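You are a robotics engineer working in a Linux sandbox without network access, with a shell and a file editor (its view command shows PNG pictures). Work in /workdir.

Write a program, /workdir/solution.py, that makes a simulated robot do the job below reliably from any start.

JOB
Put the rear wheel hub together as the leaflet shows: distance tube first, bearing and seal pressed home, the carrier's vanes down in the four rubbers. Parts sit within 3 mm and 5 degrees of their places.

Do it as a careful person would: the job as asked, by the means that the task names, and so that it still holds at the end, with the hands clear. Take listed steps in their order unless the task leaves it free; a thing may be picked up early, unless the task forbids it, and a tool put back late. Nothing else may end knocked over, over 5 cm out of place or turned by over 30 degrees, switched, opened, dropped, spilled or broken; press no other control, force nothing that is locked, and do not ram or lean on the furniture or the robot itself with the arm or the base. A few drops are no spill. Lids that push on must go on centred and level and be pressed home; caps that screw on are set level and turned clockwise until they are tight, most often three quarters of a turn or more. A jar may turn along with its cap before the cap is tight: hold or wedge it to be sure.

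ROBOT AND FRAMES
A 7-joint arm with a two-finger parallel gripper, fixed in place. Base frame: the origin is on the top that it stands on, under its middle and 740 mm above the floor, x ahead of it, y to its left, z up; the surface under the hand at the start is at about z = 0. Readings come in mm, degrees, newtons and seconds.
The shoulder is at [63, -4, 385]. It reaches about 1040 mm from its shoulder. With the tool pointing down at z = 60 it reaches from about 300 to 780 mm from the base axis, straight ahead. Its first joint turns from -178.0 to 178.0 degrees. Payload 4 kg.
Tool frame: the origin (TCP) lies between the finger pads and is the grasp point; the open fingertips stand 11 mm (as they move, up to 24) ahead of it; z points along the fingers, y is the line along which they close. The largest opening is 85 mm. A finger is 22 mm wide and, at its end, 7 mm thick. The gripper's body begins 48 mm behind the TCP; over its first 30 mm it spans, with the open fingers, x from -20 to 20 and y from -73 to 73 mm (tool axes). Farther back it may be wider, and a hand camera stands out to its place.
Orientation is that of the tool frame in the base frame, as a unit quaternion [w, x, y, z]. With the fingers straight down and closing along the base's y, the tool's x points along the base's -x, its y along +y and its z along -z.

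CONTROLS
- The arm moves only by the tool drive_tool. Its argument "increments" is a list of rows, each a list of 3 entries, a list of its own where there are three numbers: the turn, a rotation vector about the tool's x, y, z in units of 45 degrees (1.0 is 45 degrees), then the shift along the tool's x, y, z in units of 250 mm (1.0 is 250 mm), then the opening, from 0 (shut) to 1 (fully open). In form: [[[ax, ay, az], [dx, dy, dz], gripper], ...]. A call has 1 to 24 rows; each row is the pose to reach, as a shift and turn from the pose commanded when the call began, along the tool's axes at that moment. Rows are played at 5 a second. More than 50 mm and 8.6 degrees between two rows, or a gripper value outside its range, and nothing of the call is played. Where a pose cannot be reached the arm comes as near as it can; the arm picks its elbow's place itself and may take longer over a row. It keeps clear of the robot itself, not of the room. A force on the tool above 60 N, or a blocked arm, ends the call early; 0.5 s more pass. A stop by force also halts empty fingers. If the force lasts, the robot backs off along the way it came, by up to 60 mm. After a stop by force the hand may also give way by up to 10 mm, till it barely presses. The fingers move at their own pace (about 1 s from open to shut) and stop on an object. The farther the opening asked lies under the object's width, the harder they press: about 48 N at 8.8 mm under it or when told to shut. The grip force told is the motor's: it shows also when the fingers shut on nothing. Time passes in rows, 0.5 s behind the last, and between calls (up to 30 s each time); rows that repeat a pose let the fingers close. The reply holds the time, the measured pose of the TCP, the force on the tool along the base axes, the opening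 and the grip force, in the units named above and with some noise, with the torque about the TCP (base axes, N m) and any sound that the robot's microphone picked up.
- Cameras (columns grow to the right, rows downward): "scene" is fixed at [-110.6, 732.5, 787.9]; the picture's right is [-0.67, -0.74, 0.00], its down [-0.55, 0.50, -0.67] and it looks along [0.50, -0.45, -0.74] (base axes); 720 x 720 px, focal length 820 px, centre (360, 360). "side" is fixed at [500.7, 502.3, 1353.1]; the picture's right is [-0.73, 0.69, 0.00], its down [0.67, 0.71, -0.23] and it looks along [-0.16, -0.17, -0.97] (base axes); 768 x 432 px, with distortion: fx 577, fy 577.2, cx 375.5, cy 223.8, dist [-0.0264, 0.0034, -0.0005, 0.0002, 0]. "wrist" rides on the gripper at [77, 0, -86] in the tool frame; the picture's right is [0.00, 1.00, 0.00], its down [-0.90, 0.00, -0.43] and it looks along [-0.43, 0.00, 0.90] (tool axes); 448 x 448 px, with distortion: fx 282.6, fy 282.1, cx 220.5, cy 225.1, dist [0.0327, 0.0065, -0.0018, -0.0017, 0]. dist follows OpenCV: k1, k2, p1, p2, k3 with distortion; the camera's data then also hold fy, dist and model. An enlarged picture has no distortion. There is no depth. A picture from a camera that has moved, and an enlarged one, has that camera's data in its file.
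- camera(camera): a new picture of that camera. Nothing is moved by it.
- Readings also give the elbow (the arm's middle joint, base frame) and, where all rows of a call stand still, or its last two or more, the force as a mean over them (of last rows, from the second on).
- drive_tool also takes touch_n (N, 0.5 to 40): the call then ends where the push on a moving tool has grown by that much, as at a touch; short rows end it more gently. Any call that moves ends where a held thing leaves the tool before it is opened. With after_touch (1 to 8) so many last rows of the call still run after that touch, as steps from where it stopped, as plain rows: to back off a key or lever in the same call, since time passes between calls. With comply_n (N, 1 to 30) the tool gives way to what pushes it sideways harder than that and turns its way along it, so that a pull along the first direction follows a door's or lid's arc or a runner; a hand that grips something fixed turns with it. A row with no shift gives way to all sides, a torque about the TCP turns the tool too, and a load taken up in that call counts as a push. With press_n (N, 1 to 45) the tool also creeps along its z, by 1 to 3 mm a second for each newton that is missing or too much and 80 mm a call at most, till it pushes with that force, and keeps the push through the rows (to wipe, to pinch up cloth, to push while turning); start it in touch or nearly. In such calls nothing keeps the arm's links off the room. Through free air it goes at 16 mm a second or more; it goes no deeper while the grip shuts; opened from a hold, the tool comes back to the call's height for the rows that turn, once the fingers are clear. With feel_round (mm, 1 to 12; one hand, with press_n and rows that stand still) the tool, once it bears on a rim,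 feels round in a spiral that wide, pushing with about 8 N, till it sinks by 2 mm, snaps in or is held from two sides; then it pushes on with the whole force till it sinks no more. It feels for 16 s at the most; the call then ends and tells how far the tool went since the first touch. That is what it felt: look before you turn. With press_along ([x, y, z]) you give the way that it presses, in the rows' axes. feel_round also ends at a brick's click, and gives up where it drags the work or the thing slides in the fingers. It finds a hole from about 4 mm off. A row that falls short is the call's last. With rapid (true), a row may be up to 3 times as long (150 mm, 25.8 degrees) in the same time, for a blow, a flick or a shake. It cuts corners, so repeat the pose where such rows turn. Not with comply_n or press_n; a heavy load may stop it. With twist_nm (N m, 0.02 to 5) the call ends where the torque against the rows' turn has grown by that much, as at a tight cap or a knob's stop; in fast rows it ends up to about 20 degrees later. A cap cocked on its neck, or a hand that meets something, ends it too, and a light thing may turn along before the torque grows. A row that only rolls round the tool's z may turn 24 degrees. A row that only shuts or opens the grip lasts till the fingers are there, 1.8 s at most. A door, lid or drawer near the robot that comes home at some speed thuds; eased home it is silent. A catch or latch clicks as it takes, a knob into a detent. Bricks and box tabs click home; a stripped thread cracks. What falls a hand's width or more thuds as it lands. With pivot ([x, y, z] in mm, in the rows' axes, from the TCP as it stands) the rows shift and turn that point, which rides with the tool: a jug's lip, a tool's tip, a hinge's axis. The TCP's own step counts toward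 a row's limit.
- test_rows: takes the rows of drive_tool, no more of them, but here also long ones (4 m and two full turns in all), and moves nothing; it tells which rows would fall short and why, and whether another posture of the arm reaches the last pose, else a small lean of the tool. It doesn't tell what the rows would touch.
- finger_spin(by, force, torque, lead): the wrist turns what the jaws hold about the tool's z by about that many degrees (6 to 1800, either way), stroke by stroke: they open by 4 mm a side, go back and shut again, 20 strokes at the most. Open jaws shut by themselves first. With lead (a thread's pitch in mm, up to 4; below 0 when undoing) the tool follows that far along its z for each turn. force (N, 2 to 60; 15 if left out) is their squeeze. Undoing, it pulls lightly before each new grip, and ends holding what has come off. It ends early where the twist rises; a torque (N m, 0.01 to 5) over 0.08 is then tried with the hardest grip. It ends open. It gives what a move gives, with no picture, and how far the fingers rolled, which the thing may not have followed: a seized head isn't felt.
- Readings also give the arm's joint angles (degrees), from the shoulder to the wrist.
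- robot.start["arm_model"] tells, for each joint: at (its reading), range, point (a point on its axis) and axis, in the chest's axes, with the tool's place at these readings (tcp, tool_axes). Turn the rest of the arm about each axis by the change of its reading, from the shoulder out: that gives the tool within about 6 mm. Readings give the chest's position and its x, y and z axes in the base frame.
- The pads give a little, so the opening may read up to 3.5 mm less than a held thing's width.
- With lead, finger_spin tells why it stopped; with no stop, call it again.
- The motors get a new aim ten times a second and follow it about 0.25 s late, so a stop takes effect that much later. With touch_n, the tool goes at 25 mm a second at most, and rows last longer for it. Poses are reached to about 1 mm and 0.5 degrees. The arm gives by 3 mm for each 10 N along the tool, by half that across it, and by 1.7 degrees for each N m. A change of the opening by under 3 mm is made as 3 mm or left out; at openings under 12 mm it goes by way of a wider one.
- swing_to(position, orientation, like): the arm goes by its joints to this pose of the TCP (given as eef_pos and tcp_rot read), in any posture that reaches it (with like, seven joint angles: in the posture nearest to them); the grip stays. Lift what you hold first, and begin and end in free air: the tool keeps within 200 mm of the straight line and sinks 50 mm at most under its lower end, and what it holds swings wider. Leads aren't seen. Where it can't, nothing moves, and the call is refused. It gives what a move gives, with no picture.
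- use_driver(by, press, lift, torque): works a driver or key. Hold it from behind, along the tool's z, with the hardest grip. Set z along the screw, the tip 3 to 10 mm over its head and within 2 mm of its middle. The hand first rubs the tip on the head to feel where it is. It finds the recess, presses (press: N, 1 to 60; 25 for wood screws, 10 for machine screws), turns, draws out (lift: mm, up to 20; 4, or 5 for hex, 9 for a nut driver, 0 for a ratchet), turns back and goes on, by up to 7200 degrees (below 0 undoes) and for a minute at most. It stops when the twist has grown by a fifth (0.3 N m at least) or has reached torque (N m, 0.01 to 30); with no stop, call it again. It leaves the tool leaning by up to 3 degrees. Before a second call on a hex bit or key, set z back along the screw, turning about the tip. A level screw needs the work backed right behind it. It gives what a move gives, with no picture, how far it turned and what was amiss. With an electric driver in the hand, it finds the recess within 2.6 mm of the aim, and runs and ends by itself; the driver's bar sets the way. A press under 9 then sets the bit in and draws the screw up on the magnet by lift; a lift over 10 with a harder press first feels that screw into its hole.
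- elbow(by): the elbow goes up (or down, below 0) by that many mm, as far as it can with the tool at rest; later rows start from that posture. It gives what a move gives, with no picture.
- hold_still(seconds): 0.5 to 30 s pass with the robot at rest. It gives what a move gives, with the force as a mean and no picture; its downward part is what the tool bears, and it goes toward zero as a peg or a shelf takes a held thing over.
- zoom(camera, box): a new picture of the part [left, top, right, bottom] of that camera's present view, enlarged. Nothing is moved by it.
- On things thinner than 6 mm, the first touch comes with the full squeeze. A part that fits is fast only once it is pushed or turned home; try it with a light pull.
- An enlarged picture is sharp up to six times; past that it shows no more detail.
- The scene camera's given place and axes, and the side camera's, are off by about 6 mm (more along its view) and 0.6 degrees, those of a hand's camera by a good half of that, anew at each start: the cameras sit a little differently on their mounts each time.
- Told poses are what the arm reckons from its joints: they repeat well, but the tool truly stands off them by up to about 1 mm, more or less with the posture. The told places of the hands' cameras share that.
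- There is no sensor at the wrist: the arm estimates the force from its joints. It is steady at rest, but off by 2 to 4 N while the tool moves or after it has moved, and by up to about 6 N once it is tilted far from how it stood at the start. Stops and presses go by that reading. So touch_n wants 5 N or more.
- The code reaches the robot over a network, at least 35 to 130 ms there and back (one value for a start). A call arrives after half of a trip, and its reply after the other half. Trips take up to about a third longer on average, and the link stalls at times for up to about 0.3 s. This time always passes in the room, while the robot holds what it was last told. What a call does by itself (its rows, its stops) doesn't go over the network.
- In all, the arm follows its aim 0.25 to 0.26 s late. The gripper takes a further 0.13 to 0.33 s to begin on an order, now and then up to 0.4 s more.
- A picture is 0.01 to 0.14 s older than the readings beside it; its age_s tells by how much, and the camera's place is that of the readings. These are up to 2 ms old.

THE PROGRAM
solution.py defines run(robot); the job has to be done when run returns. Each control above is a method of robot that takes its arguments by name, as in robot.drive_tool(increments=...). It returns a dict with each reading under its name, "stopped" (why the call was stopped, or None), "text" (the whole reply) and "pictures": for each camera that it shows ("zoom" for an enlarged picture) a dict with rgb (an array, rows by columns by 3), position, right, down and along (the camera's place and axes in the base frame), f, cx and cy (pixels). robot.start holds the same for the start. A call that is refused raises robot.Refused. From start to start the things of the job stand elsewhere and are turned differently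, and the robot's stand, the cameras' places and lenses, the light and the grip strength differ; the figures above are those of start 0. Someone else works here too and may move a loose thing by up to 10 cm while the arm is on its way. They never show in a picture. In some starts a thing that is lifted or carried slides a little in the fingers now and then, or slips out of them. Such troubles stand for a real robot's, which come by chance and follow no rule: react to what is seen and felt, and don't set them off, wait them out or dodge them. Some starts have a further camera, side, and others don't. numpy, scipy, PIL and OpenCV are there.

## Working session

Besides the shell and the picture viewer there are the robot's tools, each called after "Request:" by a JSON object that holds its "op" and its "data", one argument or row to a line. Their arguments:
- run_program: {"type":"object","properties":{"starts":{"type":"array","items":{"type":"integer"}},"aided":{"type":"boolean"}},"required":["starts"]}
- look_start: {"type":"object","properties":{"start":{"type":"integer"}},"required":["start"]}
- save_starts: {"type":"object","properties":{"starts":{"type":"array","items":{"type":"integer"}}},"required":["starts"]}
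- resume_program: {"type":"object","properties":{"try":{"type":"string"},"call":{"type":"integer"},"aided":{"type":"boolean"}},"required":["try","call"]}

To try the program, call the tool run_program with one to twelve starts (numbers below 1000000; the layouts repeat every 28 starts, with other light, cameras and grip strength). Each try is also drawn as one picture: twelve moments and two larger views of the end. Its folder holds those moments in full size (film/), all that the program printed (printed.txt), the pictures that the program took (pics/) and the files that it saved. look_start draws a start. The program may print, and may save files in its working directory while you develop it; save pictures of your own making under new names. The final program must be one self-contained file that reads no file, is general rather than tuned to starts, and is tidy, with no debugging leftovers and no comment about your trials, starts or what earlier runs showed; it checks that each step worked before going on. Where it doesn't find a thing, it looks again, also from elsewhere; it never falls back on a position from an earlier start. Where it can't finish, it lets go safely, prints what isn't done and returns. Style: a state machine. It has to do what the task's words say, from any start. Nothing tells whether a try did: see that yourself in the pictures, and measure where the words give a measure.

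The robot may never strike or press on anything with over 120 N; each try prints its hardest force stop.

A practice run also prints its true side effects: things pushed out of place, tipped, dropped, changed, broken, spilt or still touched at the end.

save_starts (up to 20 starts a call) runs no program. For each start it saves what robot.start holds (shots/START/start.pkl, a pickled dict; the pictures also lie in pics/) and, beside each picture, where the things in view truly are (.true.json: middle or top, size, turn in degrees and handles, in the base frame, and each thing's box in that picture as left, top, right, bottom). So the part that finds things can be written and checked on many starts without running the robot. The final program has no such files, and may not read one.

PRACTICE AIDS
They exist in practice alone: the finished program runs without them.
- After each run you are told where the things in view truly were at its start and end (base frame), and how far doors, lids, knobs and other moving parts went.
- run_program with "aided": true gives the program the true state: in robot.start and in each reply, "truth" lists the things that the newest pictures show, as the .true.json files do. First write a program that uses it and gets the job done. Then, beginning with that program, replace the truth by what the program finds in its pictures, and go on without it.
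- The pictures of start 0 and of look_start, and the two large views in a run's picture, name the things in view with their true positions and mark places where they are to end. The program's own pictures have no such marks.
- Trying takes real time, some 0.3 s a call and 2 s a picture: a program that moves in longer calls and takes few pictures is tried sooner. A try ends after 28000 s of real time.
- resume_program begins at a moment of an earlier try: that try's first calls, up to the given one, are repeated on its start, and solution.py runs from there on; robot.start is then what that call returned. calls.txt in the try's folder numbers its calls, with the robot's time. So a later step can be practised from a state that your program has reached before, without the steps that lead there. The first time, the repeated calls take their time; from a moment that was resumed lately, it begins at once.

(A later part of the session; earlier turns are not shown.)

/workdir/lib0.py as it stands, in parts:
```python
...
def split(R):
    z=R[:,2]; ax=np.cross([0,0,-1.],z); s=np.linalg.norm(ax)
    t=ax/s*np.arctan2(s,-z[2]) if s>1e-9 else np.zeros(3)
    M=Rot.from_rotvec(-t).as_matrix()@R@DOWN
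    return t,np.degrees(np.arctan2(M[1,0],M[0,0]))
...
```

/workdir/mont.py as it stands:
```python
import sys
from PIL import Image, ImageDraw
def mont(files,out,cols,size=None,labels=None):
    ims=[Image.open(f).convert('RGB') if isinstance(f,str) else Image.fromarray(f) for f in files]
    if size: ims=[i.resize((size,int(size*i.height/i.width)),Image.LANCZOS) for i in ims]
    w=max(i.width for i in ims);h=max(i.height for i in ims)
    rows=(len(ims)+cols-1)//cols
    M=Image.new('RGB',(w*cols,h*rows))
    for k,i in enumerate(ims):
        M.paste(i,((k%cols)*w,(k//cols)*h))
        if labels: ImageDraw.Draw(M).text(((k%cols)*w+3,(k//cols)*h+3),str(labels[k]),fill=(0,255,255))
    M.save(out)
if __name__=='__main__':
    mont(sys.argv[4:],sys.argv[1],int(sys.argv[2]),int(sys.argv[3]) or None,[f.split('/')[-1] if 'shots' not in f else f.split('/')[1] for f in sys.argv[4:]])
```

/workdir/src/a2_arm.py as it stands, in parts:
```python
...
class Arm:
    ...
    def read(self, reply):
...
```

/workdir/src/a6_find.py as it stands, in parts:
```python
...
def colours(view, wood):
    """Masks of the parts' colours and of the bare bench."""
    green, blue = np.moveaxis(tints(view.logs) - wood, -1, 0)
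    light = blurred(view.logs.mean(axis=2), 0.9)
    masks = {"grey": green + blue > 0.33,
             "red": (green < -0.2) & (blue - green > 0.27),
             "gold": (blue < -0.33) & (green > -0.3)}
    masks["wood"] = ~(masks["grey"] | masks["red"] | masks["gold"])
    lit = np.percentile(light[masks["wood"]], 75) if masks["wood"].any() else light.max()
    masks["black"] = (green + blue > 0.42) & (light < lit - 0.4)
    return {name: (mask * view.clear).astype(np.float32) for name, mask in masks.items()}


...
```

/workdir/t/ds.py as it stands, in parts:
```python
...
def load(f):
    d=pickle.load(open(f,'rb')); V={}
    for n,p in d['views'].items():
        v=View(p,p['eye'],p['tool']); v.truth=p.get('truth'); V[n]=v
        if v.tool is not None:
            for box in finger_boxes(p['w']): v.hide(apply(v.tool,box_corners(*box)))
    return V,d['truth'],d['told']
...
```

```bash
cd /workdir && python3 - <<'E'
s=open('src/a6_find.py').read()
old=s[s.index('    masks["wood"] = ~'):s.index('    return {name: (mask')]
new='''    plain = ~(masks["grey"] | masks["red"] | masks["gold"])
    dark = np.percentile(light[plain] if plain.any() else light, 75) - light
    masks["black"] = (dark > 0.3) & (dark + 1.5 * (green + blue) > 0.8)
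    masks["wood"] = plain & ~masks["black"]
'''
open('src/a6_find.py','w').write(s.replace(old,new))
E
time python3 t/d2.py
```

```text
hub [0.55, 0.28, 0.23] [ 9. -7.] near miss _start0 near_collar0
_start0 [-0.26 -0.46] [-0.19 -0.38] 12.1s weak []
hub [0.6, 0.17, 0.16] [-4. -5.] _start1 [-0.18 -0.36] [-0.32 -0.41] 12.3s weak [('bearing', 0.0, 0.3)]
hub [0.61, 0.17] [-9.  8.] near miss start30 near_collar3
start30 [-0.25 -0.41] [-0.22 -0.36] 10.9s weak []
hub [0.52] [18.  4.] start31 [-0.25 -0.4 ] [-0.27 -0.4 ] 10.5s weak []
hub [0.54, 0.23, 0.16] [-4.  0.] near miss start32 near_collar0
start32 [-0.23 -0.38] [-0.22 -0.35] 11.3s weak []
hub [0.59, 0.21] [0. 4.] near miss start33 near_collar1
start33 [-0.28 -0.38] [-0.26 -0.35] 11.8s weak []
hub [0.53, 0.19] [  2. -11.] near miss start34 near_collar0
start34 [-0.24 -0.4 ] [-0.3  -0.41] 11.7s weak []
hub [0.59, 0.25, 0.17] [-4. -9.] near miss start35 near_collar1
start35 [-0.25 -0.34] [-0.23 -0.35] 11.1s weak []
hub [0.59, 0.15] [1. 7.] start36 [-0.27 -0.44] [-0.29 -0.46] 12.2s weak []
hub [0.56, 0.16] [4. 6.] near miss start37 near_collar1
start37 [-0.29 -0.43] [-0.26 -0.4 ] 11.4s weak []
hub [0.55, 0.24] [13. -3.] near miss start40 near_collar1
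start40 [-0.19 -0.37] [-0.2  -0.36] 11.7s weak []
('bearing', 'near') 41 [0.24 0.61 0.84] 1 [(0.19, '35', 'near_seal8', 400, 431)]
('bearing', 'scene') 20 [0.27 0.39 0.49] 25 [(0.28, '32', 'scene1', 759, -19), (0.25, '34', 'scene1', 366, 603)]
('bearing', 'tile') 19 [0.52 0.54 0.62] 17 [(0.31, '34', 'tile3', 366, 604), (0.3, '32', 'tile3', 759, -19)]
('bearing', 'wide') 10 [0.3  0.35 0.47] 7 [(0.19, 't1', 'wide', 552, 1), (0.19, 't0', 'wide', 220, -34)]
('collar', 'near') 27 [0.19 0.2  0.88] 2 [(0.24, 't1', 'near_carrier8', 620, -360), (0.17, '36', 'near_rubber1', 568, -3)]
('collar', 'scene') 22 [0.49 0.62 0.78] 0 []
('collar', 'tile') 16 [0.4  0.66 0.82] 0 []
('collar', 'wide') 9 [0.2  0.21 0.7 ] 0 []
('distance tube', 'near') 37 [0.56 0.8  0.93] 95 [(0.82, '35', 'near_collar1', 499, -35), (0.8, 't0', 'near_collar0', 577, 140)]
('distance tube', 'scene') 20 [0.49 0.55 0.65] 134 [(0.38, 't1', 'scene1', -64, -187), (0.38, '35', 'scene', 591, 254)]
('distance tube', 'tile') 16 [0.67 0.68 0.75] 87 [(0.51, 't1', 'tile2', -63, -186), (0.33, '32', 'tile1', 712, -50)]
('distance tube', 'wide') 8 [0.57 0.72 0.81] 37 [(0.44, '31', 'wide', 314, 377), (0.36, '40', 'wide', 337, 567)]
('dust seal', 'near') 38 [0.32 0.37 0.48] 0 []
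('dust seal', 'scene') 22 [0.51 0.57 0.62] 33 [(0.24, '35', 'scene', 909, 225), (0.24, '32', 'scene1', 423, -486)]
('dust seal', 'tile') 18 [0.25 0.3  0.66] 18 [(0.25, '31', 'tile0', 88, 244), (0.23, '35', 'tile0', 909, 224)]
('dust seal', 'wide') 7 [0.24 0.33 0.41] 0 []
('rubber', 'near') 144 [0.2  0.63 0.74] 6 [(0.29, '33', 'near_rubber7', 422, 34), (0.27, '37', 'near_rubber8', 436, -6)]
('rubber', 'scene') 84 [0.64 0.68 0.78] 30 [(0.4, '32', 'scene', 547, 160), (0.3, '30', 'scene', 205, 568)]
('rubber', 'tile') 59 [0.09 0.57 0.79] 21 [(0.65, '40', 'tile3', 168, 667), (0.49, '36', 'tile3', 114, 304)]
('rubber', 'wide') 38 [0.55 0.63 0.7 ] 8 [(0.2, '36', 'wide', 252, 428), (0.2, '31', 'wide', 143, -244)]
('sprocket carrier', 'near') 23 [0.32 0.37 0.52] 36 [(0.43, '33', 'near_rubber8', 563, 0), (0.42, 't0', 'near_rubber1', 236, -12)]
('sprocket carrier', 'scene') 21 [0.31 0.36 0.51] 141 [(0.37, '32', 'scene1', 572, -30), (0.34, '40', 'scene1', -11, 605)]
('sprocket carrier', 'tile') 15 [0.2  0.32 0.49] 73 [(0.37, '32', 'tile3', 572, -30), (0.32, '40', 'tile3', -17, 595)]
('sprocket carrier', 'wide') 6 [0.55 0.57 0.64] 33 [(0.42, '34', 'wide', 372, 387), (0.39, '37', 'wide', 568, -48)]
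real	2m21.855s
user	2m25.983s
sys	0m1.850s
```

```bash
cd /workdir && python3 - <<'E'
import json,glob
for s in range(14):
    T={}
    for f in glob.glob(f'shots/{s}/pics/*.true.json'):
        for t in json.load(open(f))['things']: T[(t['name'],tuple(t.get('centre',t.get('top'))))]=t
    if s==0:
        for t in T.values(): print(t)
    print(s,[(k[0].split()[-1][:4],int(k[1][0]),int(k[1][1])) for k in T])
E
python3 mont.py t/a.png 5 380 $(for s in 1 2 3 4 5 6 7 8 9 10 11 12 13; do echo shots/$s/pics/000_scene.png; done)
```

```text
{'name': 'rear wheel hub', 'centre': [299.0, 231.0, 39.0], 'size': [146.0, 146.0, 78.0], 'yaw': -96.0, 'tilt': 0, 'foot_top_z': [0.0, 78.0], 'box': [379, 314, 503, 437]}
{'name': 'long distance tube', 'centre': [144.0, 176.0, 28.0], 'size': [20.0, 20.0, 55.0], 'yaw': 48.0, 'tilt': 0, 'foot_top_z': [0.0, 55.0], 'box': [557, 410, 583, 452]}
{'name': 'sprocket carrier', 'centre': [112.0, 306.0, 27.0], 'size': [145.0, 145.0, 54.0], 'yaw': 6.0, 'tilt': 0, 'foot_top_z': [0.0, 54.0], 'box': [448, 456, 589, 580]}
{'name': 'gold axle collar', 'centre': [577.0, 142.0, 13.0], 'size': [25.0, 25.0, 25.0], 'yaw': -50.0, 'tilt': 0, 'foot_top_z': [0.0, 25.0], 'box': [335, 233, 352, 257]}
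{'name': 'black damper rubber', 'centre': [367.0, 379.0, 14.0], 'size': [31.0, 74.0, 28.0], 'yaw': -15.0, 'tilt': 0, 'foot_top_z': [0.0, 28.0], 'box': [281, 398, 339, 440]}
{'name': 'black damper rubber', 'centre': [294.0, 82.0, 14.0], 'size': [31.0, 74.0, 28.0], 'yaw': 77.0, 'tilt': 0, 'foot_top_z': [0.0, 28.0], 'box': [502, 306, 541, 355]}
{'name': 'black damper rubber', 'centre': [492.0, 261.0, 14.0], 'size': [31.0, 74.0, 28.0], 'yaw': -90.0, 'tilt': 0, 'foot_top_z': [0.0, 28.0], 'box': [299, 293, 338, 336]}
{'name': 'black damper rubber', 'centre': [549.0, 347.0, 14.0], 'size': [31.0, 74.0, 28.0], 'yaw': 28.0, 'tilt': 0, 'foot_top_z': [0.0, 28.0], 'box': [225, 298, 258, 349]}
{'name': 'wheel bearing', 'centre': [432.0, 354.0, 6.0], 'size': [37.0, 37.0, 12.0], 'yaw': 5.0, 'tilt': 0, 'foot_top_z': [0.0, 12.0], 'box': [278, 367, 308, 395]}
{'name': 'brown dust seal', 'centre': [259.0, 386.0, 5.0], 'size': [35.0, 35.0, 9.0], 'yaw': -133.0, 'tilt': 0, 'foot_top_z': [0.0, 9.0], 'box': [353, 468, 384, 498]}
0 [('hub', 299, 231), ('tube', 144, 176), ('carr', 112, 306), ('coll', 577, 142), ('rubb', 367, 379), ('rubb', 294, 82), ('rubb', 492, 261), ('rubb', 549, 347), ('bear', 432, 354), ('seal', 259, 386)]
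1 [('hub', 422, -293), ('tube', 435, -433), ('carr', 785, -185), ('coll', 608, -374), ('rubb', 410, -149), ('rubb', 134, -192), ('rubb', 254, -200), ('rubb', 209, -322), ('bear', 572, -243), ('seal', 705, -329)]
2 [('hub', 443, 166), ('tube', 728, 206), ('carr', 627, 332), ('coll', 529, -44), ('rubb', 383, -52), ('rubb', 296, -172), ('rubb', 467, -86), ('rubb', 291, 61), ('bear', 618, 84), ('seal', 802, 257), ('leaf', 242, 348)]
3 [('hub', 482, 200), ('tube', 335, 317), ('carr', 191, 208), ('coll', 45, 328), ('rubb', 645, 155), ('rubb', 394, 370), ('rubb', 335, 172), ('rubb', 484, 376), ('bear', 298, 395), ('seal', 44, 239)]
4 [('hub', 426, -270), ('tube', 725, -388), ('carr', 665, -177), ('coll', 80, -192), ('rubb', 252, -243), ('rubb', 369, -417), ('rubb', 100, -258), ('rubb', 347, -117), ('bear', 508, -415), ('seal', 575, -389)]
5 [('hub', 416, -252), ('tube', 507, -418), ('carr', 628, -259), ('coll', 335, -386), ('rubb', 240, -214), ('rubb', 179, -391), ('rubb', 505, -106), ('rubb', 372, -92), ('bear', 577, -398), ('seal', 795, -399)]
6 [('hub', 452, 167), ('tube', 643, 165), ('carr', 612, 392), ('coll', 295, -172), ('rubb', 310, 48), ('rubb', 427, -104), ('rubb', 468, -38), ('rubb', 343, -124), ('bear', 630, 236), ('seal', 601, 128), ('leaf', 235, 303)]
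7 [('hub', 460, 113), ('tube', 586, 192), ('carr', 705, 407), ('coll', 499, -36), ('rubb', 376, 211), ('rubb', 381, -132), ('rubb', 585, 70), ('rubb', 311, 7), ('bear', 596, 312), ('seal', 504, 322), ('leaf', 265, 370)]
8 [('hub', 509, 175), ('tube', 486, 21), ('carr', 626, 379), ('coll', 585, -4), ('rubb', 363, 135), ('rubb', 325, -112), ('rubb', 401, -3), ('rubb', 313, 60), ('bear', 608, 56), ('seal', 677, 146), ('leaf', 306, 390)]
9 [('hub', 448, -272), ('tube', 538, -399), ('carr', 660, -207), ('coll', 165, -230), ('rubb', 269, -149), ('rubb', 265, -285), ('rubb', 174, -299), ('rubb', 468, -135), ('bear', 759, -372), ('seal', 657, -375), ('shoe', -30, -246)]
10 [('hub', 427, -270), ('tube', 328, -425), ('carr', 667, -178), ('coll', 608, -381), ('rubb', 266, -350), ('rubb', 265, -270), ('rubb', 205, -193), ('rubb', 194, -37), ('bear', 671, -355), ('seal', 429, -398), ('shoe', -30, -246)]
11 [('hub', 418, 180), ('tube', 726, 233), ('carr', 590, 299), ('coll', 559, -48), ('rubb', 507, 33), ('rubb', 331, -144), ('rubb', 370, 9), ('rubb', 225, 15), ('bear', 593, 101), ('seal', 778, 315)]
12 [('hub', 251, 407), ('tube', 412, 611), ('carr', 199, 700), ('coll', 247, 137), ('rubb', 114, 387), ('rubb', 280, 228), ('rubb', 383, 194), ('rubb', 391, 349), ('bear', 345, 582), ('seal', 351, 648)]
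13 [('hub', 456, -236), ('tube', 676, -399), ('carr', 670, -229), ('coll', 191, -124), ('rubb', 112, -227), ('rubb', 209, -256), ('rubb', 297, -286), ('rubb', 290, -116), ('bear', 342, -383), ('seal', 514, -412)]
```

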